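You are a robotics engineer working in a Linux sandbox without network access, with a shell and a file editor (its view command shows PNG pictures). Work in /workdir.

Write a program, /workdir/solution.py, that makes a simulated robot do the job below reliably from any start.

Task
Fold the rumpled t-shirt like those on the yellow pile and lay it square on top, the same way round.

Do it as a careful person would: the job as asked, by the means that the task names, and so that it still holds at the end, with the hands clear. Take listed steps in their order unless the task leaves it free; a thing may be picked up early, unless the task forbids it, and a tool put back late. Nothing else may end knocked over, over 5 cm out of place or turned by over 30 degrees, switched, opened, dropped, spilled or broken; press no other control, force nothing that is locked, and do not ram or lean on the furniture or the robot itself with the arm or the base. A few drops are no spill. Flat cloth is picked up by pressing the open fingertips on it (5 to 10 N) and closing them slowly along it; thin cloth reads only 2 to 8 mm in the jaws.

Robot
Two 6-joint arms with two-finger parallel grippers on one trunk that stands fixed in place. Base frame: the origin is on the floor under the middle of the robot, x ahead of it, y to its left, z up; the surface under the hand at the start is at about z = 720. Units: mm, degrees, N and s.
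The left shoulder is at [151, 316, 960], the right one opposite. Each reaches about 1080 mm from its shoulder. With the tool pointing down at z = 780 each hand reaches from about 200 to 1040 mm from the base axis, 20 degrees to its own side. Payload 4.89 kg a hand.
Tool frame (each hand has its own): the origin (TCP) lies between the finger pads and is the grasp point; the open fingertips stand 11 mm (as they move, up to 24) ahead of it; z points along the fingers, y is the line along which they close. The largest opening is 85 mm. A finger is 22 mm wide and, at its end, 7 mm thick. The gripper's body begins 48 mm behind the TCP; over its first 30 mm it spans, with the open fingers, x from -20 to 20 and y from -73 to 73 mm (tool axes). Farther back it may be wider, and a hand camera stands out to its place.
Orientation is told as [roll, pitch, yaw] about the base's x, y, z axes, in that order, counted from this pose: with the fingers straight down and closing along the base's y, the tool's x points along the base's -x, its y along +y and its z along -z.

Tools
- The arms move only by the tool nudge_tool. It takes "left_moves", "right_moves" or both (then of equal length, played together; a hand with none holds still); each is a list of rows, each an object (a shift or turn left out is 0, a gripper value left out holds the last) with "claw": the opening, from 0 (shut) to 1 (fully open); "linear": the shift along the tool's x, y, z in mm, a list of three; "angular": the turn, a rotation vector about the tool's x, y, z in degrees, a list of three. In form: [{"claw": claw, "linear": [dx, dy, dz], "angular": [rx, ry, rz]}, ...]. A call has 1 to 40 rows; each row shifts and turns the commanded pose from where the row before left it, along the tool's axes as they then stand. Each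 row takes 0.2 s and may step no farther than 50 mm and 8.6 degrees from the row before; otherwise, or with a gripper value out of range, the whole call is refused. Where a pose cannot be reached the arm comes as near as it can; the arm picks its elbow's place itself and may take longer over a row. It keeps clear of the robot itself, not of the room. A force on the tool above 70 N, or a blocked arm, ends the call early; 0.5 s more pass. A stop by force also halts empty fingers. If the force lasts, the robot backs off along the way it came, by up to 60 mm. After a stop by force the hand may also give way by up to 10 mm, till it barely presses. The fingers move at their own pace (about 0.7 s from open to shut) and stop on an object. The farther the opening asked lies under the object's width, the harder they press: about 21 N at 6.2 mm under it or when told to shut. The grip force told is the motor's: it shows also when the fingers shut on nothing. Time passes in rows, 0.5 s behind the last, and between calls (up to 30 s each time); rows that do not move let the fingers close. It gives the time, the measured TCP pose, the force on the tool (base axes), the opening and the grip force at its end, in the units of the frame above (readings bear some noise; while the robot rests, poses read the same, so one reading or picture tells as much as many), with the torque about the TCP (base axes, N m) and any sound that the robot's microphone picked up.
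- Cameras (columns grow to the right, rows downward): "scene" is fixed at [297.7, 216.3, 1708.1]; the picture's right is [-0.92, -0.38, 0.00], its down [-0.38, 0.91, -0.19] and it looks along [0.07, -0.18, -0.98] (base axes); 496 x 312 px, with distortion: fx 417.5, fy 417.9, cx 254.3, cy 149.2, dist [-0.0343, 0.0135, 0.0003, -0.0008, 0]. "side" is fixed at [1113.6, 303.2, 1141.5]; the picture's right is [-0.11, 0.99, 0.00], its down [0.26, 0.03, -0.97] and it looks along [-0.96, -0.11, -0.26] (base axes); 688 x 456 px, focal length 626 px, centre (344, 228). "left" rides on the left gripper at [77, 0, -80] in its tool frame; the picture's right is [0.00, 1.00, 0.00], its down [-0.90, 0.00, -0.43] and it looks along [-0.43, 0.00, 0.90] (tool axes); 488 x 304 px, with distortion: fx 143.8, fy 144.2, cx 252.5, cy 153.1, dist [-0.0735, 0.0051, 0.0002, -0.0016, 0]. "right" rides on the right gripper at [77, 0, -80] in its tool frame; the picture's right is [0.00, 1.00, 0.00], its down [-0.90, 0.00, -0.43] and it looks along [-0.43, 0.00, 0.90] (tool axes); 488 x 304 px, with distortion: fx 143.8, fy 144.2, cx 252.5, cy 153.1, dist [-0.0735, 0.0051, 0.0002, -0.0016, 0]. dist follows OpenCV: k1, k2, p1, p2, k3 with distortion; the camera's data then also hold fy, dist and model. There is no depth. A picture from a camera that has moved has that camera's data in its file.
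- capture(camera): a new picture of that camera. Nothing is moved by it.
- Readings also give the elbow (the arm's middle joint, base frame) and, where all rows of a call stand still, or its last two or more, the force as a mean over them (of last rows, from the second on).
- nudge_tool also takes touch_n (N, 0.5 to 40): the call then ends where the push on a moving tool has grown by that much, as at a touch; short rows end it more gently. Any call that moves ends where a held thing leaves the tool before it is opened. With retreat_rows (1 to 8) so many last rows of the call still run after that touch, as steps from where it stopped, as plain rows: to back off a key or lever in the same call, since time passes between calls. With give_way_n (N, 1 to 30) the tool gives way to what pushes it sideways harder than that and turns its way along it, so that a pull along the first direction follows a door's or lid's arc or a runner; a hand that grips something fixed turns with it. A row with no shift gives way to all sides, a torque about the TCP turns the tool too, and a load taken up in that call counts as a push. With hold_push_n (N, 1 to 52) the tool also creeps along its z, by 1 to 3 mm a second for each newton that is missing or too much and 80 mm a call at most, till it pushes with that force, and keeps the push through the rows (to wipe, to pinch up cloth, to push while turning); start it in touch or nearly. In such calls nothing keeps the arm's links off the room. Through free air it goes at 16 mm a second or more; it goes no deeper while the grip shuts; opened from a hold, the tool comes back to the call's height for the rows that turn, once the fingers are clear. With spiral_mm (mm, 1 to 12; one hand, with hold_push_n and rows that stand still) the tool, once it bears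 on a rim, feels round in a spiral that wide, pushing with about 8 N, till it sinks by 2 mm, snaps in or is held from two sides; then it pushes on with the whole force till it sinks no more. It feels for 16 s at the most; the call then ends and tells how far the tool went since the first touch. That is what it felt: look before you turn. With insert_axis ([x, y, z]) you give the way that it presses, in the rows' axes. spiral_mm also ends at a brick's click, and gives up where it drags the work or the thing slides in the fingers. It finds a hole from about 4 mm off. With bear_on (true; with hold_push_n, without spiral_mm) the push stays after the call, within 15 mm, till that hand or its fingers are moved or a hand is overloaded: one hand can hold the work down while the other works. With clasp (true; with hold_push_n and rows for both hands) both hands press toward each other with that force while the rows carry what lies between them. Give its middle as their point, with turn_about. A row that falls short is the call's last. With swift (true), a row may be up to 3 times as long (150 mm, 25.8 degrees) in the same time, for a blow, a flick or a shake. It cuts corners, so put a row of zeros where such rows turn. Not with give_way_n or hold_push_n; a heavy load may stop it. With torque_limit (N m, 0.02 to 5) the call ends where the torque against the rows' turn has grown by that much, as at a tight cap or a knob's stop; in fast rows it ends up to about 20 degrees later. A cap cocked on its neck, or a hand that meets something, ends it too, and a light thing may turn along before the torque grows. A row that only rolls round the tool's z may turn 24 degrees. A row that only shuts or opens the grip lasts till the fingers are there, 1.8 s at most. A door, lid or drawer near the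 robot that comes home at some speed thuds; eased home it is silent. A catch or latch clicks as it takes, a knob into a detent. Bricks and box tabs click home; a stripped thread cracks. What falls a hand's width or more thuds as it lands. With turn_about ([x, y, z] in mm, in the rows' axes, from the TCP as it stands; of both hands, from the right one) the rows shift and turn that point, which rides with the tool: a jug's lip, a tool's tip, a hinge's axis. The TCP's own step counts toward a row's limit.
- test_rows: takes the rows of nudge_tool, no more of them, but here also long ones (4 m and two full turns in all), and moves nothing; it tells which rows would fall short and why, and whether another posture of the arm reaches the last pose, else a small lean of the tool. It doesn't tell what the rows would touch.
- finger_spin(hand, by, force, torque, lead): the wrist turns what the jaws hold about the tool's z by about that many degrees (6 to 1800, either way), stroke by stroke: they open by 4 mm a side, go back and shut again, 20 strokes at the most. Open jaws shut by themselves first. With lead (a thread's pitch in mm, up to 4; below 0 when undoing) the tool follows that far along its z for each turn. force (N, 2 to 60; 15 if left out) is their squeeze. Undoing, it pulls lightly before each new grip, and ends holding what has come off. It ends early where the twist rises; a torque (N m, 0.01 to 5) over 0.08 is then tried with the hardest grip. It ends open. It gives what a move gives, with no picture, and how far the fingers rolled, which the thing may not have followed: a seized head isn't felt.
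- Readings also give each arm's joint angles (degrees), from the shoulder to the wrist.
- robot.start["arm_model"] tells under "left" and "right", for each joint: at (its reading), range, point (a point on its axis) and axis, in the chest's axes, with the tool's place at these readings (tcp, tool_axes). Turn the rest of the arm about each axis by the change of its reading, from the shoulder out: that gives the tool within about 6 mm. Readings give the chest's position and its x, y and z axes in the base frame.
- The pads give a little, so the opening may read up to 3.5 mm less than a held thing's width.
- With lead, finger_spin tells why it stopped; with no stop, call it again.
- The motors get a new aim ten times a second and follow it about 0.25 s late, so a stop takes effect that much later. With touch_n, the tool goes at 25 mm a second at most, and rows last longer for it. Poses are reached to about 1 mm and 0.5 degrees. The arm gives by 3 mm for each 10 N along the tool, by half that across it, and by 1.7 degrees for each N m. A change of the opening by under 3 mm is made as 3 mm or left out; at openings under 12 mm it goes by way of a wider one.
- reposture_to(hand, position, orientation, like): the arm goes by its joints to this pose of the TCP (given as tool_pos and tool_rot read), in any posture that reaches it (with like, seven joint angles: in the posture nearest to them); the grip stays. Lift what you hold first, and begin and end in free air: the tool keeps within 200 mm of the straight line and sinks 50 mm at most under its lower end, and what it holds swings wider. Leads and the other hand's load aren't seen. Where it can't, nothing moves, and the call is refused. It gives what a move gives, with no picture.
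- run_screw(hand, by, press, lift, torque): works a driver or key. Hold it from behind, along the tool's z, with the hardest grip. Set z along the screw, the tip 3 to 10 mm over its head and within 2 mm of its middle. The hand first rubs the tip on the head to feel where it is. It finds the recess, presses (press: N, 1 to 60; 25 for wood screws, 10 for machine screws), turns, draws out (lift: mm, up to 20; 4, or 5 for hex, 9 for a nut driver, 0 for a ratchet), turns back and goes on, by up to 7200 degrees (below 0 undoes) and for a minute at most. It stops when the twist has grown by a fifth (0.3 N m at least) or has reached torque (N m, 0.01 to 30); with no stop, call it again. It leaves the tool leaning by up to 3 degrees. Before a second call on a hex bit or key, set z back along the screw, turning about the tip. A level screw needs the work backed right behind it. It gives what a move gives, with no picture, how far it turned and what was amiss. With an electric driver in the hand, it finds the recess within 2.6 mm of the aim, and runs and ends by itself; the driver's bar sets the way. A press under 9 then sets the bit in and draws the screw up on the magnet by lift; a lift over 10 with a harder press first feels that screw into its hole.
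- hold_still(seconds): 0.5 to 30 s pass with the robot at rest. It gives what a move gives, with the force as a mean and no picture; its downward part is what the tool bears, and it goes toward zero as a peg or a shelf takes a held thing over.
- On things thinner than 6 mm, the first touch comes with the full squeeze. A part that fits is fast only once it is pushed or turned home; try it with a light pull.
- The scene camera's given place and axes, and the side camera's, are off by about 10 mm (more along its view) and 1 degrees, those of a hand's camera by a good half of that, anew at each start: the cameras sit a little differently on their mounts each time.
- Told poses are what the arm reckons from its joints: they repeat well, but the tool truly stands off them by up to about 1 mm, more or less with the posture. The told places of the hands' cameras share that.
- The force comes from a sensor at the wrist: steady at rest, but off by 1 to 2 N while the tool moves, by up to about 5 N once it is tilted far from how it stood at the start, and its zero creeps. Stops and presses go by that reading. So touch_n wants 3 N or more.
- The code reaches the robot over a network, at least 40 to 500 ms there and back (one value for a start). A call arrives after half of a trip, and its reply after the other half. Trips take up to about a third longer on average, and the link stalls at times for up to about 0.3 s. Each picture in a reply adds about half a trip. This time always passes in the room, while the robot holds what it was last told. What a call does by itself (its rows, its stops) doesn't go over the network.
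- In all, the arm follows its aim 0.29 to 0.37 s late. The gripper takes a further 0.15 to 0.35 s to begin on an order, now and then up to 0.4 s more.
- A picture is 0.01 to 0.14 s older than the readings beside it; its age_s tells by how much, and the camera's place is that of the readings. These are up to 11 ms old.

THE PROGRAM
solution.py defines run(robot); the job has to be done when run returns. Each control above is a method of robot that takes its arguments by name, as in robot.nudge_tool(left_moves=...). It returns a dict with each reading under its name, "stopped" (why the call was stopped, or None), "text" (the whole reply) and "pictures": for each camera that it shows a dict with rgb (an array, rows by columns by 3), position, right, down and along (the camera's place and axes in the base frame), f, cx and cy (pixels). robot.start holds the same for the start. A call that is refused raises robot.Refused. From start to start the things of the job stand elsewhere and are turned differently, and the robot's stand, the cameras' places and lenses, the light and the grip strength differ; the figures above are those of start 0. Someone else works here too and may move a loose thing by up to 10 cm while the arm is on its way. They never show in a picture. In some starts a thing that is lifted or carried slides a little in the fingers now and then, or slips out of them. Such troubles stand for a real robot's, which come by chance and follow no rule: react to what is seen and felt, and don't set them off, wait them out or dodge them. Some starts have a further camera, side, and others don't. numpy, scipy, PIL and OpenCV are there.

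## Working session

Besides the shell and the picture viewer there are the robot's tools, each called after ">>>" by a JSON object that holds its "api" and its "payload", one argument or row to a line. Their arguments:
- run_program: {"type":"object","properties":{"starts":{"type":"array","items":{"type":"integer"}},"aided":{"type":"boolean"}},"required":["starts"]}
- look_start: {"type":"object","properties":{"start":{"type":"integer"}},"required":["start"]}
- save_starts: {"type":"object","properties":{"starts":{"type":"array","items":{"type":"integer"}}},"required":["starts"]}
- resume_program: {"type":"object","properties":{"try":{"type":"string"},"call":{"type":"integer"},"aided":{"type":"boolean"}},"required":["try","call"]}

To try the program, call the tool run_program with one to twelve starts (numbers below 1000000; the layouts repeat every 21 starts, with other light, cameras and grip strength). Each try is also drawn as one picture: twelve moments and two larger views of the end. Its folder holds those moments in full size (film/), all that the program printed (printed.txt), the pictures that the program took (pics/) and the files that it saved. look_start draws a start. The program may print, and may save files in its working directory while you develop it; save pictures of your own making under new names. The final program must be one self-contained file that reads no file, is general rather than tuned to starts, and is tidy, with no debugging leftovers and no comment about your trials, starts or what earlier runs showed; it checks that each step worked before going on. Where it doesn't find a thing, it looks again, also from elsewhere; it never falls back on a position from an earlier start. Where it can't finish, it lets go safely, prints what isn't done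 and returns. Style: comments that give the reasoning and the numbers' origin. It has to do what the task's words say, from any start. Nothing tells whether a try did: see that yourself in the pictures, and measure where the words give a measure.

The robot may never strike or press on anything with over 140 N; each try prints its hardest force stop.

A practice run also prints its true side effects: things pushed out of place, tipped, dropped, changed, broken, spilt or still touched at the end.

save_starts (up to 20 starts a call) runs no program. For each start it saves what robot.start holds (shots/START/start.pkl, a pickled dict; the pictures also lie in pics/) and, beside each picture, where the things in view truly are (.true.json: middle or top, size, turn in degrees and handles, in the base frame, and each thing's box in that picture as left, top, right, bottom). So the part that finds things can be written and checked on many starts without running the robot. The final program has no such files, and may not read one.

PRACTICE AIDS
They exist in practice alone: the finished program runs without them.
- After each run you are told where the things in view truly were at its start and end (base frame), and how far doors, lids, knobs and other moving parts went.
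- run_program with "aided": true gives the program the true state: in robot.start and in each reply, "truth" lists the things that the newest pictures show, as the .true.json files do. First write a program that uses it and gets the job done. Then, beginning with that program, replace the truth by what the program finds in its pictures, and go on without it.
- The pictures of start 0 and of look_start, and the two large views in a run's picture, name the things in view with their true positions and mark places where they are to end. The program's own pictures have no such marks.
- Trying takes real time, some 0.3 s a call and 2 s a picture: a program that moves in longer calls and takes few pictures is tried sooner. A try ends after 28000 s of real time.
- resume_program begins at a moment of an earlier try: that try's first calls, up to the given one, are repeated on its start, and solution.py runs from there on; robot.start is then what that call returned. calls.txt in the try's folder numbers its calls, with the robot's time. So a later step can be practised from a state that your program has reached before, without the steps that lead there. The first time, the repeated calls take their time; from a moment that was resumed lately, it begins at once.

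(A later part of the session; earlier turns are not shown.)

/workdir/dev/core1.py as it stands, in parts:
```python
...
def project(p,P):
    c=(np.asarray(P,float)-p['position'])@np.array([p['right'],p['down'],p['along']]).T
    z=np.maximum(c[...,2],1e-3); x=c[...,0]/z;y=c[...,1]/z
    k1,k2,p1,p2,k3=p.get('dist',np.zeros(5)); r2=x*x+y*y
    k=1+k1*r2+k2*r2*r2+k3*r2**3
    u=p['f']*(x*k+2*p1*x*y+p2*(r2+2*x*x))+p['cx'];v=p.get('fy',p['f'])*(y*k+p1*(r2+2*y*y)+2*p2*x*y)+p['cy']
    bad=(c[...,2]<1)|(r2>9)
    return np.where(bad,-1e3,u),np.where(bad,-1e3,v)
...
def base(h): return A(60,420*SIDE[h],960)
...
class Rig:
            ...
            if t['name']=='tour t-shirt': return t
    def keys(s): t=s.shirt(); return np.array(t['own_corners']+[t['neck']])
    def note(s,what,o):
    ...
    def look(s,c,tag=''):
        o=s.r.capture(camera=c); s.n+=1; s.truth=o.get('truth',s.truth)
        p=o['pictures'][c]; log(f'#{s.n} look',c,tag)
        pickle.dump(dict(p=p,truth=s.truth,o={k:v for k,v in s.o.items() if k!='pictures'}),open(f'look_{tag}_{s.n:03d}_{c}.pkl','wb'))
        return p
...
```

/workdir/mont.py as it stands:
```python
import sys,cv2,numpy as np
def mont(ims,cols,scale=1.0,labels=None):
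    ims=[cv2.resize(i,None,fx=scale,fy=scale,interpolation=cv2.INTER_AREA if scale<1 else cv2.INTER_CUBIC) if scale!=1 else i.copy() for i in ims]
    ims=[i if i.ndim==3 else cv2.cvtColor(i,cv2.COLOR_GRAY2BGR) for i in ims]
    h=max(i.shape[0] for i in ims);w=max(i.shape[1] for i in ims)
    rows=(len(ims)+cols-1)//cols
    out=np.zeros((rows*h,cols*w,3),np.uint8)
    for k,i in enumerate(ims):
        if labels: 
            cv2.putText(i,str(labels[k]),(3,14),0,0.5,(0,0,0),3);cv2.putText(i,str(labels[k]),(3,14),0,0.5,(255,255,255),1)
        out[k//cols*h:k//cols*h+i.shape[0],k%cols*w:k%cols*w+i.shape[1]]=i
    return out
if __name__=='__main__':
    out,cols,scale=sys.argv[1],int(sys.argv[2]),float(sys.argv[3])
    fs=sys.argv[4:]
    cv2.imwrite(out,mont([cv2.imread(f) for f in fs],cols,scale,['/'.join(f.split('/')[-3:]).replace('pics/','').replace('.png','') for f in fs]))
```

View /workdir/tmp/a.png

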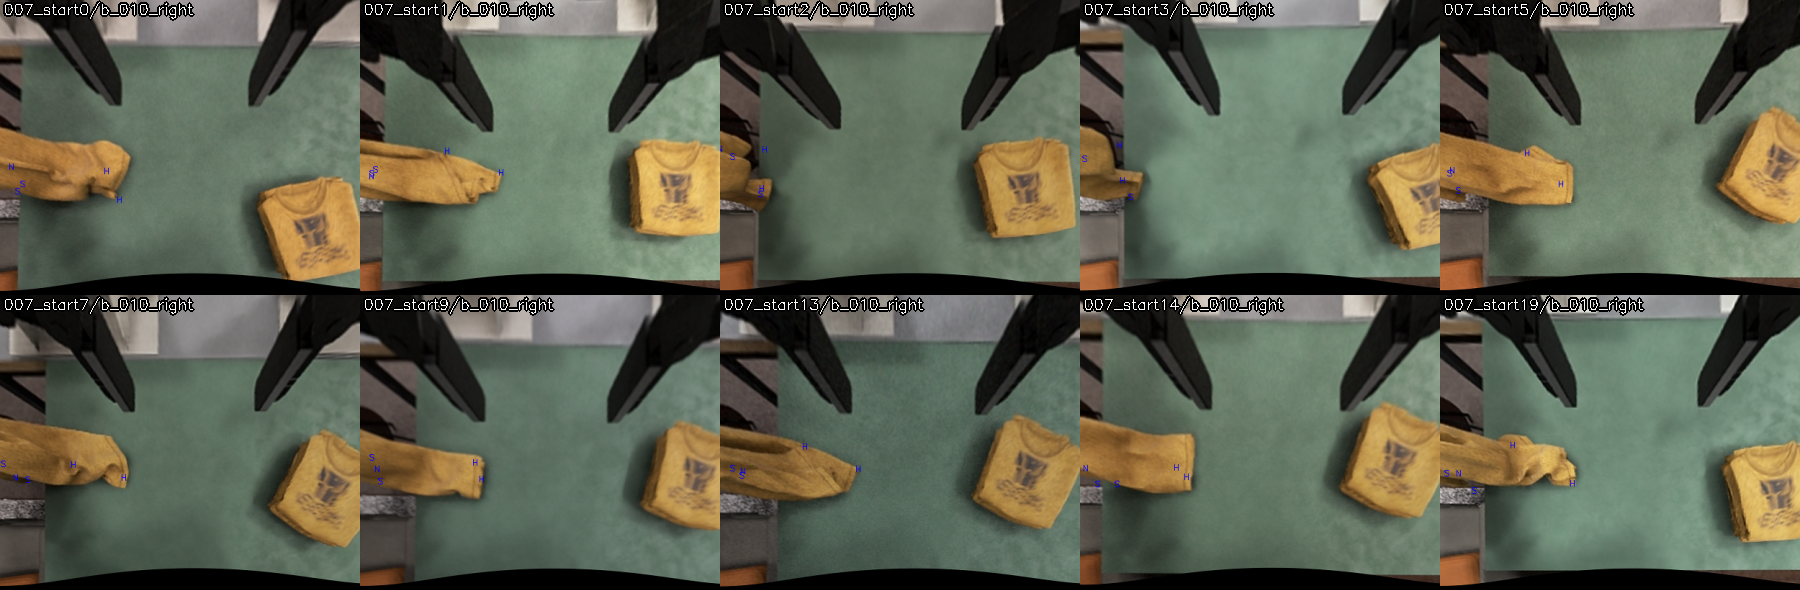

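View /workdir/tmp/b.png

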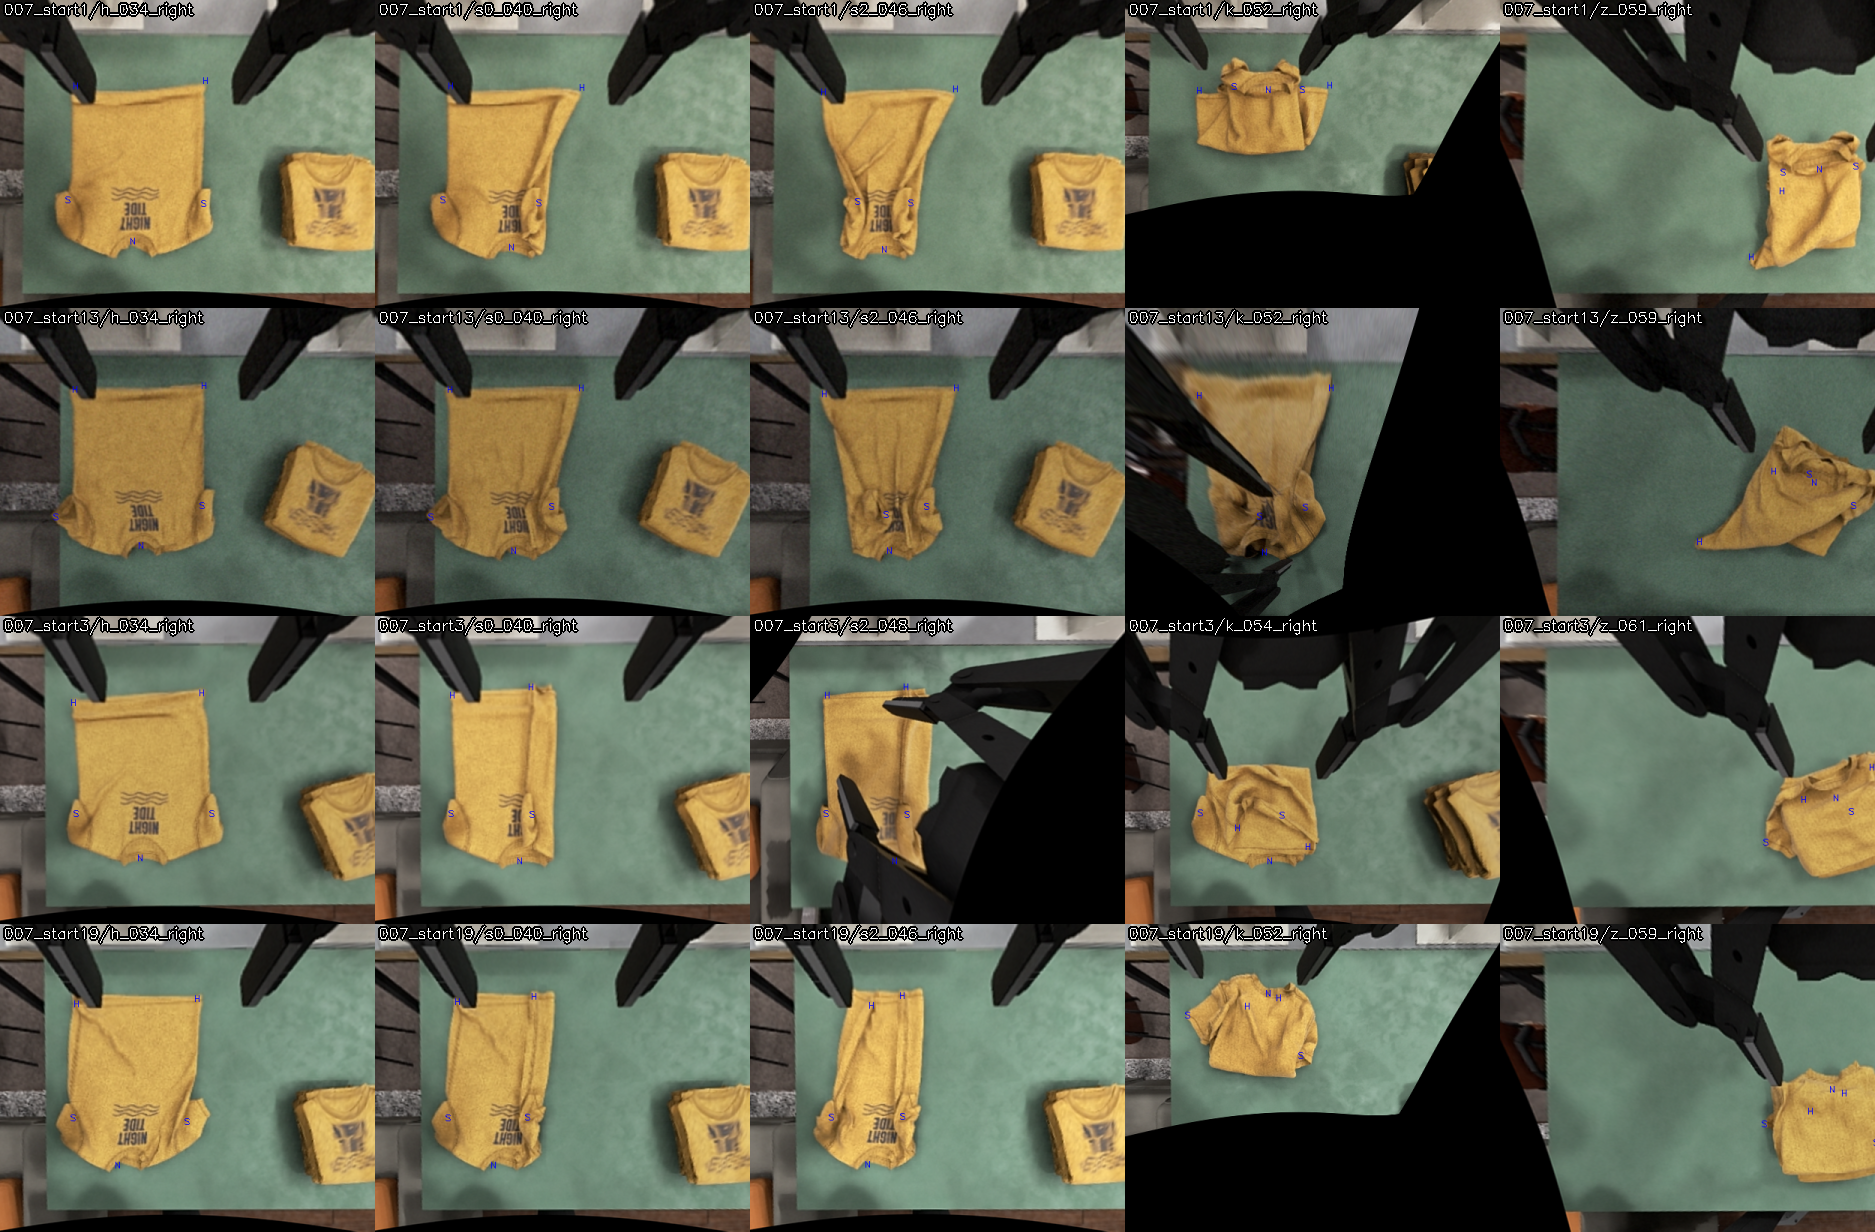

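```bash
mkdir -p /workdir/src; cd /workdir/src; cat > a_head.py <<'E'
"""Fold a rumpled t-shirt like those on the pile and lay it square on top.

Lengths are in mm and angles in degrees, in the robot's base frame.
"""
import itertools
from collections import namedtuple

import cv2
import numpy as np
from scipy import ndimage
from scipy.optimize import least_squares
from scipy.spatial.transform import Rotation

HANDS = ("left", "right")
SIDE = {"left": 1, "right": -1}
OTHER = {"left": "right", "right": "left"}
TABLE_Z = 720.0            # given; every pinch feels for the true height itself
CLOTH_Z = TABLE_Z + 2      # the outline of two flat layers

# The shirt lying flat, as measured in top views. They serve to recognise it;
# the folds themselves are laid out from what is measured of it and of the pile.
BODY_WIDTH = 345
BODY_LENGTH = 480
SLEEVE_SPAN = 515
DIAGONAL = 575             # from a hem corner to the opposite sleeve's tip


class Setback(Exception):
    """A step did not work; the shirt has to be put down and looked at anew."""


# ---------------------------------------------------------------- geometry

def vec(*values):
    return np.array(values, float)


def unit(v):
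    return v / np.linalg.norm(v)


def bearing(v):
    return float(np.degrees(np.arctan2(v[1], v[0])))


def toward(angle):
    return vec(np.cos(np.radians(angle)), np.sin(np.radians(angle)))


def leftward(v):
    return vec(-v[1], v[0])


def wrap(angle):
    return (angle + 180) % 360 - 180


def at_height(xy, z):
    return vec(xy[0], xy[1], z)


class Frame:
    """Axes on the table: u runs towards a shirt's collar, v to the left of u."""

    def __init__(self, origin, angle):
        self.origin, self.angle = np.array(origin, float), angle
        self.u = toward(angle)
        self.v = leftward(self.u)

    def point(self, u, v):
        return self.origin + u * self.u + v * self.v

    def local(self, points):
        return (points - self.origin) @ np.array([self.u, self.v]).T

E
cat > b_arm.py <<'E'

# ---------------------------------------------------------------- the arms

FINGER_TIP = 24            # shut fingertips stand this far ahead of the TCP
TOOL_DOWN = np.diag([-1.0, 1.0, -1.0])

# A hand's waypoint: where the fingertips are, the yaw (0: closing along y, camera
# towards the robot), the lean as a rotation vector about level axes, the opening
# (None keeps it) and the least number of rows to get there.
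Way = namedtuple("Way", "tip yaw lean claw rows", defaults=((0.0, 0.0), None, 1))


def lean_to(direction, angle):
    """The lean that swings the fingertips towards a level direction."""
    return -leftward(direction) * angle


def cross(a, b):
    return vec(a[1] * b[2] - a[2] * b[1], a[2] * b[0] - a[0] * b[2], a[0] * b[1] - a[1] * b[0])


def segment_gaps(a, b):
    """Least distances between all segments of a and all of b (each n x 2 x 3)."""
    p, d1 = a[:, None, 0], (a[:, 1] - a[:, 0])[:, None]
    q, d2 = b[None, :, 0], (b[:, 1] - b[:, 0])[None]
    r = p - q
    aa, ee, bb = (d1 * d1).sum(-1), (d2 * d2).sum(-1), (d1 * d2).sum(-1)
    cc, ff = (d1 * r).sum(-1), (d2 * r).sum(-1)
    s = np.clip((bb * ff - cc * ee) / np.maximum(aa * ee - bb * bb, 1e-6), 0, 1)
    t = np.clip((bb * s + ff) / ee, 0, 1)
    s = np.clip((bb * t - cc) / aa, 0, 1)
    return np.linalg.norm(r + s[..., None] * d1 - t[..., None] * d2, axis=-1)


class Arm:
    """Closed-form posture of one arm (elbow up), to choose grips that both arms can make."""

    # Link lengths, from the joint points in robot.start["arm_model"].
    UPPER, FORE, OFFSET, WRIST, HAND = 425.0, 392.0, 134.0, 100.0, 242.0 + FINGER_TIP
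    # Radii of the links listed in links(), judged from pictures of the arms.
    RADII = vec(62, 58, 46, 44, 44, 42, 22, 26)

    def __init__(self, start, hand):
        self.side = SIDE[hand]
        self.base = vec(*start["arm_model"][hand]["point"][0]) + start["chest position"]

    def heading(self, point):
        """Direction of the arm's plane when its last wrist joint is over this point."""
        d = point[:2] - self.base[:2]
        return bearing(d) + self.side * np.degrees(np.arcsin(min(1, self.OFFSET / np.linalg.norm(d))))

    def wrist(self, tip, axis):
        """The last wrist joint, the one before it, and the normal of the arm's plane."""
        outer = tip - self.HAND * axis
        normal = at_height(-self.side * leftward(toward(self.heading(outer))), 0)
        return outer, outer - self.WRIST * self.side * unit(cross(normal, axis)), normal

    def slack(self, tip, axis):
        """How far the arm is from being fully stretched."""
        _, inner, normal = self.wrist(tip, axis)
        return self.UPPER + self.FORE - np.linalg.norm(inner - self.OFFSET * normal - self.base)

    def orientation(self, way):
        """The tool's axes at a waypoint; beyond the upright reach it leans outward."""
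        axes = (Rotation.from_rotvec(at_height(way.lean, 0), degrees=True)
                * Rotation.from_euler("z", way.yaw, degrees=True)).as_matrix() @ TOOL_DOWN
        outward = unit(way.tip[:2] - self.base[:2])
        # A nearly straight elbow is slow, so leave more slack up in the air.
        wanted = np.interp(way.tip[2], [800, 900], [6, 22])
        leant = axes
        for angle in range(2, 72, 2):
            if self.slack(way.tip, leant[:, 2]) >= wanted:
                break
            leant = Rotation.from_rotvec(at_height(lean_to(outward, angle), 0), degrees=True).as_matrix() @ axes
        return leant

    def links(self, way):
        """The links as segments, and the least margin to any limit of this arm."""
        axes = self.orientation(way)
        x, y, z = axes.T
        outer, inner, normal = self.wrist(way.tip, z)
        end = inner - self.OFFSET * normal
        chord = end - self.base
        length = np.linalg.norm(chord)
        along = (length ** 2 + self.UPPER ** 2 - self.FORE ** 2) / (2 * length)
        rise = np.sqrt(max(self.UPPER ** 2 - along ** 2, 0))
        elbow = self.base + unit(chord) * along + self.side * cross(normal, unit(chord)) * rise
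        shift = self.OFFSET * normal
        tcp = way.tip - FINGER_TIP * z
        segments = np.array([
            (self.base, self.base + shift), (self.base + shift, elbow + shift), (elbow, end),
            (end, inner), (inner, outer), (outer, tcp - 75 * z),
            (tcp - 45 * z - 45 * y, tcp - 45 * z + 45 * y), (tcp - 110 * z, tcp - 85 * z + 80 * x)])
        # The last joint ends at 175 degrees either way; the yaw tells which turn it is on.
        reference = unit(outer - inner)
        spin = np.degrees(np.arctan2(cross(-x, reference) @ z, -x @ reference))
        upright = way.yaw - self.heading(outer)
        spin = upright + wrap(spin - upright)
        # The robot refuses poses with the wrist under about 197 mm from the shoulder.
        margin = min(3 * (170 - abs(spin)), np.linalg.norm(inner - self.base) - 200,
                     10 * self.slack(way.tip, z))
        return segments, margin


def blend(a, b, t):
    return Way(a.tip + (b.tip - a.tip) * t, a.yaw + (b.yaw - a.yaw) * t,
               vec(*a.lean) + (vec(*b.lean) - a.lean) * t, b.claw)


class Hands:
    """Moves both hands along waypoints and keeps the newest readings."""

    def __init__(self, robot):
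        self.robot, self.state = robot, robot.start
        self.arms = {h: Arm(robot.start, h) for h in HANDS}
        self.held = set()
        self.at = {}
        for h in HANDS:
            self.adopt(h, self.arms[h].heading(self.tip(h)))

    def axes(self, h):
        return Rotation.from_euler("xyz", self.state[h + "_tool_rot"], degrees=True).as_matrix() @ TOOL_DOWN

    def tip(self, h):
        return self.state[h + "_tool_pos"] + FINGER_TIP * self.axes(h)[:, 2]

    def adopt(self, h, near_yaw):
        """Take the measured pose as the hand's waypoint, as after a stop."""
        axes = self.axes(h)
        normal = cross(vec(0, 0, -1), axes[:, 2])
        lean = normal / max(np.linalg.norm(normal), 1e-9) * np.degrees(np.arccos(np.clip(-axes[2, 2], -1, 1)))
        upright = Rotation.from_rotvec(-lean, degrees=True).as_matrix() @ axes
        self.at[h] = Way(self.tip(h), near_yaw + wrap(bearing(-upright[:, 0]) - near_yaw), lean[:2])

    def margin(self, tracks, spacing=120):
        """Least margin to joint limits and between the arms; a hand with no track stays."""
        count = max(map(len, tracks.values()))
        full = {h: list(tracks.get(h, [self.at[h]])) for h in HANDS}
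        for track in full.values():
            track += track[-1:] * (count - len(track))
        least = np.inf
        for i in range(count):
            legs = {h: (full[h][max(i - 1, 0)], full[h][i]) for h in HANDS}
            steps = 1 + int(max(max(np.linalg.norm(b.tip - a.tip), 2 * abs(b.yaw - a.yaw))
                                for a, b in legs.values()) / spacing)
            for step in range(1, steps + 1):
                (one, m1), (two, m2) = (self.arms[h].links(blend(*legs[h], step / steps)) for h in HANDS)
                gaps = segment_gaps(one, two) - Arm.RADII[:, None] - Arm.RADII[None]
                least = min(least, m1, m2, gaps.min())
        return least

    def rows(self, tracks, step):
        """Cut waypoints into rows; the hands reach their waypoints together."""
        rows = {h: [] for h in tracks}
        now = {h: (self.at[h]._replace(tip=self.tip(h)), self.axes(h)) for h in tracks}
        for i in range(max(map(len, tracks.values()))):
            goals = {h: track[min(i, len(track) - 1)] for h, track in tracks.items()}
            count = 1
            for h, goal in goals.items():
                way, axes = now[h]
                turn = Rotation.from_matrix(axes.T @ self.arms[h].orientation(goal)).magnitude()
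                count = max(count, goal.rows, np.ceil(np.linalg.norm(goal.tip - way.tip) / step),
                            np.ceil(max(np.degrees(turn), abs(goal.yaw - way.yaw)) / 8))
            for h, goal in goals.items():
                way, axes = now[h]
                for j in range(1, int(count) + 1):
                    aim = self.arms[h].orientation(blend(way, goal, j / count))
                    turn = Rotation.from_matrix(axes.T @ aim).as_rotvec(degrees=True)
                    turn *= min(1, 8.5 / max(np.linalg.norm(turn), 1e-9))
                    turned = axes @ Rotation.from_rotvec(turn, degrees=True).as_matrix()
                    shift = (goal.tip - way.tip) / count - FINGER_TIP * (turned[:, 2] - axes[:, 2])
                    row = {"linear": (axes.T @ shift).tolist(), "angular": turn.tolist()}
                    if goal.claw is not None:
                        row["claw"] = float(goal.claw)
                    rows[h].append(row)
                    axes = turned
                now[h] = goal, axes
        return rows

    def send(self, rows, **options):
        self.state = self.robot.nudge_tool(**{h + "_moves": r for h, r in rows.items()}, **options)
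        return self.state["stopped"] or ("out of reach" if "out of reach" in self.state["text"] else None)

    def move(self, tracks, step=45, **options):
        """Play the tracks. Any stop but an asked-for touch, or an emptied hand, is a setback."""
        rows = self.rows(tracks, step)
        before = {h: self.at[h].yaw for h in tracks}
        total, trouble = len(next(iter(rows.values()))), None
        for first in range(0, total, 40):
            trouble = self.send({h: r[first:first + 40] for h, r in rows.items()}, **options)
            if trouble:
                break
        for h, track in tracks.items():
            if trouble:
                self.adopt(h, self.arms[h].heading(self.tip(h)) if abs(track[-1].yaw - before[h]) > 90 else before[h])
            else:
                self.at[h] = track[-1]._replace(claw=None, rows=1)
        if trouble and not ("touch_n" in options and "as much as was asked" in trouble):
            raise Setback(trouble)
        if not all(map(self.has_cloth, self.held)):
            raise Setback("the cloth has left a hand")
        return bool(trouble)

    def has_cloth(self, h):
        # One layer reads 0.8 mm, empty jaws 0.
        return self.state[h + "_opening"] > 0.5

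    def shifted(self, h, xy=(0, 0), z=0, **changes):
        return self.at[h]._replace(tip=self.at[h].tip + at_height(xy, z), **changes)

    def parked(self, h):
        """High on the hand's own side, out of the other arm's way and view."""
        return Way(vec(380, 440 * SIDE[h], 1060), 0.0, claw=1.0)

    def travel(self, goals):
        """Take empty hands to their goals, by a way on which the arms clear each other."""
        moving = list(goals)
        raised = {h: self.shifted(h, z=max(0, min(900, goals[h].tip[2]) - self.at[h].tip[2])) for h in moving}
        routes = [{h: [goals[h]] for h in moving}]
        for first in moving if len(moving) == 2 else []:
            second = OTHER[first]
            routes.append({first: [goals[first]] * 2, second: [raised[second], goals[second]]})
            routes.append({first: [raised[first], goals[first], goals[first]],
                           second: [self.parked(second), self.parked(second), goals[second]]})
        routes.append({h: [self.parked(h), goals[h]] for h in moving})
        best, best_margin = None, -np.inf
        ends = min(self.margin({h: [goals[h]] for h in moving}), self.margin({h: [raised[h]] for h in moving}))
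        for route in routes:
            margin = self.margin({h: [raised[h]] + route[h] for h in moving}, spacing=60)
            if margin > best_margin:
                best, best_margin = route, margin
            if margin >= min(30, ends - 2):
                break
        rise = any(raised[h].tip[2] > self.at[h].tip[2] + 20 for h in moving)
        self.move({h: [raised[h]] * rise + best[h] for h in moving})

    def pinch(self, spots, width):
        """Press the part-open fingertips on the cloth at each hand's waypoint and shut them."""
        claw = width / 85
        self.travel({h: way._replace(tip=way.tip + vec(0, 0, 100), claw=claw) for h, way in spots.items()})
        self.move({h: [way] for h, way in spots.items()})
        # 7 N is the middle of the push that the task names for flat cloth.
        closing = [{}] * 2 + [{"claw": float(c)} for c in np.linspace(claw, 0, 7)[1:]]
        trouble = self.send({h: closing for h in spots}, hold_push_n=7)
        for h in spots:
            self.at[h] = self.at[h]._replace(tip=self.tip(h))
        self.held |= set(spots)
        if trouble or not all(map(self.has_cloth, spots)):
            raise Setback(trouble or "the pinch took no cloth")

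    def release(self, hands, onward=(0, 0), width=24, rise=70):
        """Open and leave. Going onward, the trailing finger brushes the pinched edge flat."""
        self.held -= set(hands)
        self.move({h: [self.shifted(h, claw=width / 85, rows=4), self.shifted(h, onward, rows=3 * any(onward)),
                       self.shifted(h, onward, rise)] for h in hands})

    def capture(self, camera):
        return self.robot.capture(camera=camera)["pictures"][camera]

E
cat > c_eye.py <<'E'

# ---------------------------------------------------------------- pictures

CELL = 2.0                 # of the top view; a hand camera resolves about 3 mm at the table
GRID = np.stack(np.meshgrid(np.arange(100, 1400, CELL), np.arange(-900, 900, CELL), indexing="ij"), -1)


def project(view, points):
    """Pixel places of base-frame points, with the lens's distortion."""
    c = (points - view["position"]) @ np.array([view["right"], view["down"], view["along"]]).T
    depth = np.maximum(c[..., 2], 1e-3)
    x, y = c[..., 0] / depth, c[..., 1] / depth
    k1, k2, p1, p2, k3 = view.get("dist", np.zeros(5))
    r2 = np.minimum(x * x + y * y, 100)
    radial = 1 + r2 * (k1 + r2 * (k2 + r2 * k3))
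    column = view["f"] * (x * radial + 2 * p1 * x * y + p2 * (r2 + 2 * x * x)) + view["cx"]
    row = view.get("fy", view["f"]) * (y * radial + p1 * (r2 + 2 * y * y) + 2 * p2 * x * y) + view["cy"]
    return np.where((r2 < 9)[..., None], np.stack([column, row], -1), -1000.0)


def on_plane(xy, z):
    return np.concatenate([xy, np.full(xy.shape[:-1] + (1,), z)], -1)


def sample(view, pixels):
    return cv2.remap(view["rgb"], pixels.astype(np.float32), None, cv2.INTER_CUBIC).astype(np.float32)


def top_view(view, z, places=GRID):
    """The picture as it falls on the level plane at height z."""
    return sample(view, project(view, on_plane(places, z)))


def remounted(view, error):
    """The view with its camera turned and shifted on the mount (camera axes)."""
    axes = np.array([view["right"], view["down"], view["along"]])
    right, down, along = Rotation.from_rotvec(error[:3], degrees=True).as_matrix().T @ axes
    return dict(view, right=right, down=down, along=along, position=view["position"] + error[3:] @ axes)


# Ratios of the colour channels hold in light and shade. The cloth has red 1.2 to
# 1.5 times green and blue under half of green; the table has red under 0.9 of green.

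def is_cloth(rgb):
    r, g, b = np.moveaxis(rgb + 1, -1, 0)
    return (r > 1.06 * g) & (g > 0.56 * r) & (b < 0.64 * g) & (r > 30)


def is_table(rgb):
    r, g, b = np.moveaxis(rgb + 1, -1, 0)
    return (g > 1.06 * r) & (g > 0.93 * b) & (g > 30)


def ink(rgb):
    """0 on plain cloth, about 1 on the dark print, which is as blue as it is green."""
    return np.clip(((rgb[..., 2] + 5) / (rgb[..., 1] + 5) - 0.5) / 0.4, 0, 1)


def patches(mask, least_area):
    """The mask's separate patches with their holes filled, largest first."""
    count, labels, stats, _ = cv2.connectedComponentsWithStats(mask.astype(np.uint8), connectivity=4)
    order = sorted(range(1, count), key=lambda i: -stats[i, 4])
    found = []
    for i in order:
        if stats[i, 4] * CELL ** 2 >= least_area:
            filled = np.zeros(mask.shape, np.uint8)
            contours, _ = cv2.findContours((labels == i).astype(np.uint8), cv2.RETR_EXTERNAL, cv2.CHAIN_APPROX_NONE)
            found.append(cv2.drawContours(filled, contours, -1, 1, -1) > 0)
    return found


def opened(mask, size):
    kernel = cv2.getStructuringElement(cv2.MORPH_ELLIPSE, (size, size))
    return cv2.morphologyEx(mask.astype(np.uint8), cv2.MORPH_OPEN, kernel) > 0


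def polygon_mask(corners):
    """The cells inside the convex hull of some points."""
    cells = np.round((corners - GRID[0, 0]) / CELL)[:, ::-1].astype(np.int32)
    return cv2.fillConvexPoly(np.zeros(GRID.shape[:2], np.uint8), cv2.convexHull(cells), 1) > 0


class Table:
    """The green top as a rectangle: its turn, and its four edges in its own axes."""

    def __init__(self, views):
        votes = sum(opened(is_table(top_view(v, TABLE_Z)), 5).astype(int) for v in views)
        tops = patches(votes > 0, 200 * 200)
        if not tops:
            raise Setback("no table in sight")
        points = GRID[tops[0]][::7]
        turn = cv2.minAreaRect(points.astype(np.float32))[2]
        self.angle = (turn + 45) % 90 - 45
        local = Frame((0, 0), self.angle).local(points)
        self.edges = np.concatenate([np.percentile(local, 0.3, 0), np.percentile(local, 99.7, 0)])

    def corners(self, inset=0):
        x0, y0, x1, y1 = self.edges + inset * vec(1, 1, -1, -1)
        frame = Frame((0, 0), self.angle)
        return np.array([frame.point(x, y) for x, y in ((x0, y0), (x1, y0), (x1, y1), (x0, y1))])

    def inset_of(self, point):
        """How far a point lies inside the nearest edge."""
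        local = Frame((0, 0), self.angle).local(point[:2])
        return min(*(local - self.edges[:2]), *(self.edges[2:] - local))

    def edge_points(self, angle, edges, which, along, outward=0.0):
        """Points on the edges; which is 0 to 3 for the least x and y, then the greatest."""
        across = edges[which] + np.where(which < 2, -1, 1) * outward
        x, y = np.where(which % 2 == 0, across, along), np.where(which % 2 == 0, along, across)
        frame = Frame((0, 0), angle)
        return on_plane(x[:, None] * frame.u + y[:, None] * frame.v, TABLE_Z)

    def find_edges(self, view, reach):
        """Where the green ends in a picture, looking up to reach pixels across each edge."""
        spans = [np.arange(self.edges[1 - k % 2] + 40, self.edges[3 - k % 2] - 40, 12) for k in range(4)]
        which, along = np.repeat(range(4), list(map(len, spans))), np.concatenate(spans)
        pixels = project(view, self.edge_points(self.angle, self.edges, which, along))
        tangent = project(view, self.edge_points(self.angle, self.edges, which, along + 1)) - pixels
        outward = project(view, self.edge_points(self.angle, self.edges, which, along, 1)) - pixels
        normal = tangent[:, ::-1] * (1, -1) / np.maximum(np.linalg.norm(tangent, axis=1), 1e-9)[:, None]
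        scale = (normal * outward).sum(1)
        normal *= np.sign(scale)[:, None]
        offsets = np.arange(-reach - 3, reach + 3.01, 0.25)
        lines = pixels[:, None] + normal[:, None] * offsets[:, None]
        height, width = view["rgb"].shape[:2]
        usable = (abs(scale) > 0.12) & ((lines > 2) & (lines < (width - 3, height - 3))).all((1, 2))
        colours = sample(view, lines)
        green = is_table(colours)
        found = []
        for i in np.flatnonzero(usable & green[:, :12].all(1) & ~green[:, -8:].any(1)):
            end = int(np.clip(np.argmin(green[i]), 12, len(offsets) - 13))
            inside, outside = colours[i, end - 12:end - 8].mean(0), colours[i, end + 8:end + 12].mean(0)
            change = outside - inside
            if is_cloth(outside) or np.linalg.norm(change) < 25:
                continue
            # The share of the way that still has the inner colour gives the edge within a pixel.
            share = np.clip((colours[i, end - 10:end + 11] - inside) @ change / (change @ change), 0, 1)
            place = offsets[end + 10] + 0.125 - 0.25 * share.sum()
            found.append((which[i], along[i], *(pixels[i] + place * normal[i]), *normal[i]))
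        return np.array(found).reshape(-1, 6)

    def calibrate(self, views):
        """Fit the edges and both hand cameras' mounting errors to views from several poses.

        The told places are off by some 5 mm and half a degree, which makes up to
        12 mm at the table: too much to pinch a hem by its last 10 mm.
        """
        x = np.concatenate([np.zeros(12), [self.angle], self.edges])
        spread = np.tile([0.6] * 3 + [6.0] * 3, 2)

        def mounts(x):
            return {"left": x[:6], "right": x[6:12]}

        def misses(x):
            parts = [x[:12] / spread, (x[13:] - self.edges) / 100]
            for (h, view), e in zip(views, seen):
                points = self.edge_points(x[12], x[13:], e[:, 0].astype(int), e[:, 1])
                # Neighbouring edge points share their errors, hence the light weight.
                parts.append(((project(remounted(view, mounts(x)[h]), points) - e[:, 2:4]) * e[:, 4:]).sum(1) / 0.8)
            return np.concatenate(parts)

        for reach in (9, 5, 2.5):
            seen = [self.find_edges(remounted(view, mounts(x)[h]), reach) for h, view in views]
            x = least_squares(misses, x, loss=table_loss, x_scale=np.r_[spread, 0.5, [5] * 4], max_nfev=25).x
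            self.angle, self.edges = x[12], x[13:]
        return mounts(x)


def table_loss(squares):
    """Cauchy loss for edge points, as fingers and arms hide edges; plain for the 16 priors."""
    loss = np.array([np.log1p(squares), 1 / (1 + squares), -1 / (1 + squares) ** 2])
    loss[:, :16] = [squares[:16], np.ones(16), np.zeros(16)]
    return loss


class Pile:
    """The top shirt of the pile: a frame at its middle, its size and its height."""

    def __init__(self, frame, length, width, top):
        self.frame, self.length, self.width, self.top = frame, length, width, top

    def corners(self, grown=0):
        return np.array([self.frame.point(a * (self.length / 2 + grown), b * (self.width / 2 + grown))
                         for a, b in ((1, 1), (1, -1), (-1, -1), (-1, 1))])

    def cover(self, view, grown=12):
        """The cells of the table that the pile hides in a view."""
        eye = view["position"]
        foot = self.corners(grown)
        top = eye[:2] + (foot - eye[:2]) * (eye[2] - CLOTH_Z) / (eye[2] - self.top)
        return polygon_mask(np.concatenate([foot, top]))


def local_grid(frame, reach):
    steps = np.arange(-reach, reach + 1, CELL)
    u, v = np.meshgrid(steps, steps, indexing="ij")
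    return u, v, frame.origin + u[..., None] * frame.u + v[..., None] * frame.v


def print_height(first, second, middle):
    """The height at which two views of a print agree best."""
    places = local_grid(Frame(middle, 0), 80)[2]
    heights = np.arange(TABLE_Z, TABLE_Z + 160, 2)
    scores = []
    for z in heights:
        # The places slide along the first view's rays, so that they stay on the print.
        eye = first["position"]
        shifted = eye[:2] + (places - eye[:2]) * (eye[2] - z) / (eye[2] - CLOTH_Z)
        a, b = (top_view(view, z, shifted)[..., 0].ravel() for view in (first, second))
        scores.append(np.corrcoef(a, b)[0, 1] if min(a.std(), b.std()) > 1 else 0)
    return heights[np.argmax(scores)], max(scores)


def measure_pile(view, near, top):
    """The pile in a view from above, or None if no printed rectangle lies there."""
    image = top_view(view, top - 8)      # its outline lies half a shirt's thickness lower
    found = [p for p in patches(opened(is_cloth(image), 3), 150 * 150)
             if np.linalg.norm(GRID[p].mean(0) - near) < 160]
    if not found:
        return None
    points = GRID[found[0]]
    turn = cv2.minAreaRect(points.astype(np.float32))[2]
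    frame = Frame(points.mean(0), turn)
    # The print tells the way round: heavy letters near the collar, wider and lighter waves below.
    u, v, places = local_grid(frame, 86)
    dark = ink(top_view(view, top, places))
    dark = np.maximum(dark - np.median(dark) - 0.1, 0)
    if dark.sum() * CELL ** 2 < 500:
        return None

    def letters_ahead(quarter):
        c, s = toward(90 * quarter)
        along, across = c * u + s * v, c * v - s * u
        return (dark[(abs(across) < 40) & (along > -20) & (along < 60)].mean()
                + dark[(abs(across) < 65) & (along < -35)].mean() - 2 * dark[(abs(across) > 50) & (along > -15)].mean())

    frame = Frame(frame.origin, wrap(turn + 90 * max(range(4), key=letters_ahead)))
    box = fit_box(points, frame)
    if not 0.85 < len(points) * CELL ** 2 / (box[1] * box[2]) < 1.1 or box[1] < box[2]:
        return None
    return Pile(*box, top)


def edge_profile(local, axis, sign, places, width=10):
    """How far a patch reaches along one axis, in bands across the other."""
    reach = np.full(len(places), np.nan)
    for i, place in enumerate(places):
        band = local[abs(local[:, 1 - axis] - place) <= width / 2, axis] * sign
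        if len(band):
            reach[i] = np.percentile(band, 100 * max(0, 1 - 0.25 * width / CELL / len(band))) + CELL / 2
    return sign * reach


def slope_of(places, values):
    """Median slope between points half the range apart: steady against a dent."""
    half = len(places) // 2
    return np.nanmedian((values[half:2 * half] - values[:half]) / (places[half:2 * half] - places[:half]))


def fit_box(points, frame):
    """Square a frame to a folded shirt's sides and foot; gives it with length and width."""
    for _ in range(2):
        local = frame.local(points)
        low, high = np.percentile(local, 1, 0), np.percentile(local, 99, 0)
        us, vs = (np.linspace(low[k] + 30, high[k] - 30, 16) for k in (0, 1))
        sides = [edge_profile(local, 1, s, us) for s in (-1, 1)]
        ends = [edge_profile(local, 0, s, vs) for s in (-1, 1)]
        slope = (slope_of(us, sides[0]) + slope_of(us, sides[1]) - slope_of(vs, ends[0])) / 3
        (v0, v1), (u0, u1) = np.nanmedian(sides, 1), np.nanmedian(ends, 1)
        frame = Frame(frame.point((u0 + u1) / 2, (v0 + v1) / 2), frame.angle + np.degrees(np.arctan(slope)))
    return frame, u1 - u0, v1 - v0


class Outline:
    """The loose shirt as seen from above."""

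    def __init__(self, mask, image):
        self.points = GRID[mask]
        self.area = len(self.points) * CELL ** 2
        self.middle = self.points.mean(0)
        self.hull = cv2.convexHull(self.points.astype(np.float32))[:, 0].astype(float)
        inner = cv2.erode(mask.astype(np.uint8), np.ones((9, 9), np.uint8)) > 0
        self.print = GRID[inner & (ink(image) > 0.4)]

    def inside(self, tip, radius=28):
        """The middle of the cloth round a point of the outline: a place to pinch."""
        return self.points[np.linalg.norm(self.points - tip, axis=1) < radius].mean(0)

    def farthest(self, direction):
        return self.hull[np.argmax(self.hull @ direction)]

    def ends(self):
        gaps = np.linalg.norm(self.hull[:, None] - self.hull, axis=2)
        return self.hull[list(np.unravel_index(gaps.argmax(), gaps.shape))]

    def sleeves(self):
        """Both sleeves' tips, if the shirt lies folded along its diagonal.

        The free sleeve then stands some 280 mm off the fold, a third of the way
        from the hem corner; the other sleeve is the fold's far end.
        """
        a, b = self.ends()
        length = np.linalg.norm(b - a)
        along = unit(b - a)
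        across = leftward(along) * np.sign((self.middle - a) @ leftward(along))
        depth = (self.points - a) @ across
        if length < DIAGONAL - 70 or not 200 < depth.max() < 350 or depth.min() < -70:
            return None
        if (self.points[depth > depth.max() - 40].mean(0) - a) @ along > length / 2:
            a, b, along = b, a, -along
        free = self.farthest(across - 0.6 * along)
        if not SLEEVE_SPAN - 110 < np.linalg.norm(free - b) < SLEEVE_SPAN + 40:
            return None
        return self.inside(free, 34), self.inside(b, 40)

    def hem(self):
        """A frame at the middle of the hem and the body's width, if the lower body lies open."""
        corners = cv2.approxPolyDP(self.hull.astype(np.float32), 8, True)[:, 0].astype(float)
        us, vs = np.arange(35, 200, 12.0), np.arange(-130, 131, 13.0)
        best, least = None, 9.0
        for a, b in itertools.combinations(corners, 2):
            if abs(np.linalg.norm(b - a) - BODY_WIDTH) > 45:
                continue
            inward = leftward(unit(b - a))
            frame = Frame((a + b) / 2, bearing(inward * np.sign((self.middle - a) @ inward)))
            if frame.local(self.hull)[:, 0].min() < -35:
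                continue
            for _ in range(3):
                local = frame.local(self.points)
                right, left = (edge_profile(local, 1, s, us) for s in (-1, 1))
                foot = edge_profile(local, 0, -1, vs)
                if np.isnan(np.r_[left, right, foot]).any():
                    break
                slope = (slope_of(us, left) + slope_of(us, right) - slope_of(vs, foot)) / 3
                frame = Frame(frame.point(np.median(foot), np.median(left + right) / 2 - slope * us.mean()),
                              frame.angle + np.degrees(np.arctan(slope)))
            else:
                width = np.median(left - right)
                miss = max(left.std(), right.std(), foot.std(), abs(width - BODY_WIDTH) / 4)
                if miss < least:
                    best, least = (frame, width), miss
        return best

E
cd ..; cat > t_cal.py <<'E'
import sys,glob,pickle,time,json
src=''.join(open('src/'+f).read() for f in('a_head.py','b_arm.py','c_eye.py')); exec(src)
from mont import mont
for run in sorted(glob.glob('runs/006_start*')):
    st=int(run.split('start')[1]); s0=pickle.load(open(f'shots/{st}/start.pkl','rb'))
    L=[pickle.load(open(f,'rb')) for f in sorted(glob.glob(run+'/look_*')) if 'side' not in f]
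    names=[f.split('_')[-1][:-4] for f in sorted(glob.glob(run+'/look_*')) if 'side' not in f]
    views=[(h,s0['pictures'][h]) for h in HANDS]+[(h,d['p']) for h,d in zip(names,L)][:4]
    t=time.time(); T=Table([v for _,v in views]); e0=T.edges.copy(); m=T.calibrate(views)
    out=f"{st} {time.time()-t:.1f}s {T.angle:.2f} {T.edges.round()} R {m['right'].round(1)}"
    for h,d in list(zip(names,L))[2:]:
        if h!='right': continue
        K=np.array(d['truth'][0]['own_corners'])[:,:2]
        for mm in (np.zeros(6),m[h]):
            v=remounted(d['p'],mm); im=top_view(v,CLOTH_Z)
            P=patches(opened(is_cloth(im),3)&polygon_mask(T.corners())&(GRID[...,1]>-175),100*100)
            o=Outline(P[0],im); hm=o.hem(); sl=o.sleeves()
            if hm and not sl: out+=f" hem{(hm[0].origin-K[:2].mean(0)).round()}"
            if sl and mm.any(): out+=f" sl{[int(np.linalg.norm(K[2:]-q,axis=1).min()) for q in sl]}{'!' if hm else ''}"
    print(out)
E
python3 t_cal.py
```

```text
0 1.8s -0.04 [ 176. -809.  880.  443.] R [-0.7 -0.1 -0.2 -1.  -7.1  0.4] sl[18, 67] hem[3. 3.] hem[-0.  1.]
1 1.0s 0.21 [ 225. -883.  931.  437.] R [-0.7 -0.3 -0.4 -0.   4.7 -3.6] sl[21, 22] hem[-11.  -6.] hem[-2. -8.] hem[-7. -5.] hem[-0. -9.]
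10 1.0s -0.20 [ 174. -848.  882.  495.] R [-0.4 -0.4  0.4 -0.5  6.8  2.6] sl[15, 60] hem[-9.  5.] hem[2. 2.] hem[-42.   8.] hem[-27.   7.]
13 1.1s 0.03 [ 174. -910.  880.  339.] R [-0.2 -0.4 -0.2  1.7 -0.   0.3] sl[19, 45] hem[-1.  0.] hem[ 0. -2.] hem[-2.  9.] hem[1. 6.]
14 1.1s -0.05 [ 223. -824.  931.  436.] R [ 0.1  0.  -0.5 -3.6 -1.6 -0.1] hem[ 4. -2.] hem[ 1. -5.] hem[-20.  17.] hem[-24.   9.]
19 1.8s 0.03 [ 226. -863.  931.  387.] R [ 0.5  0.1  0.3  1.3 -2.6 -4.1] sl[20, 65] hem[  2. -11.] hem[-4. -6.] hem[-10.  -6.] hem[-22.   1.]
2 1.1s -0.01 [ 223. -862.  929.  392.] R [-0.1 -0.  -0.5 -3.9  4.4 -0.6] hem[-9.  6.] hem[-6.  2.]
3 1.1s 0.04 [ 227. -869.  934.  385.] R [-0.1 -0.1  0.4  2.8 -0.6 -1. ] hem[ -1. -11.] hem[ 1. -8.] hem[-16.  -7.] hem[-15.  -1.]
5 1.0s -0.00 [ 226. -865.  930.  388.] R [ 0.2  0.6  0.3  2.8  2.1 -6.7] sl[13, 21] hem[  3. -13.] hem[ 3. -2.] hem[ 1. -7.] hem[-6.  5.]
6 1.1s 0.15 [ 174. -913.  879.  334.] R [-0.4  0.  -0.2  0.8  1.4 -2. ] sl[17, 62] sl[17, 64] sl[109, 321]
7 1.2s -0.11 [ 157. -857.  832.  389.] R [-0.1  0.4  0.2  1.6  1.2 -1.2] sl[16, 30] hem[ 1. -9.] hem[ 3. -2.] hem[-14.  -4.] hem[-14.   2.]
9 1.1s 0.40 [ 172. -915.  877.  335.] R [-0.5 -0.4 -0.7 -2.4  1.1  1.5] hem[-14.   2.] hem[-10.  -5.] hem[-4. 11.] hem[ 4. -1.]
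```

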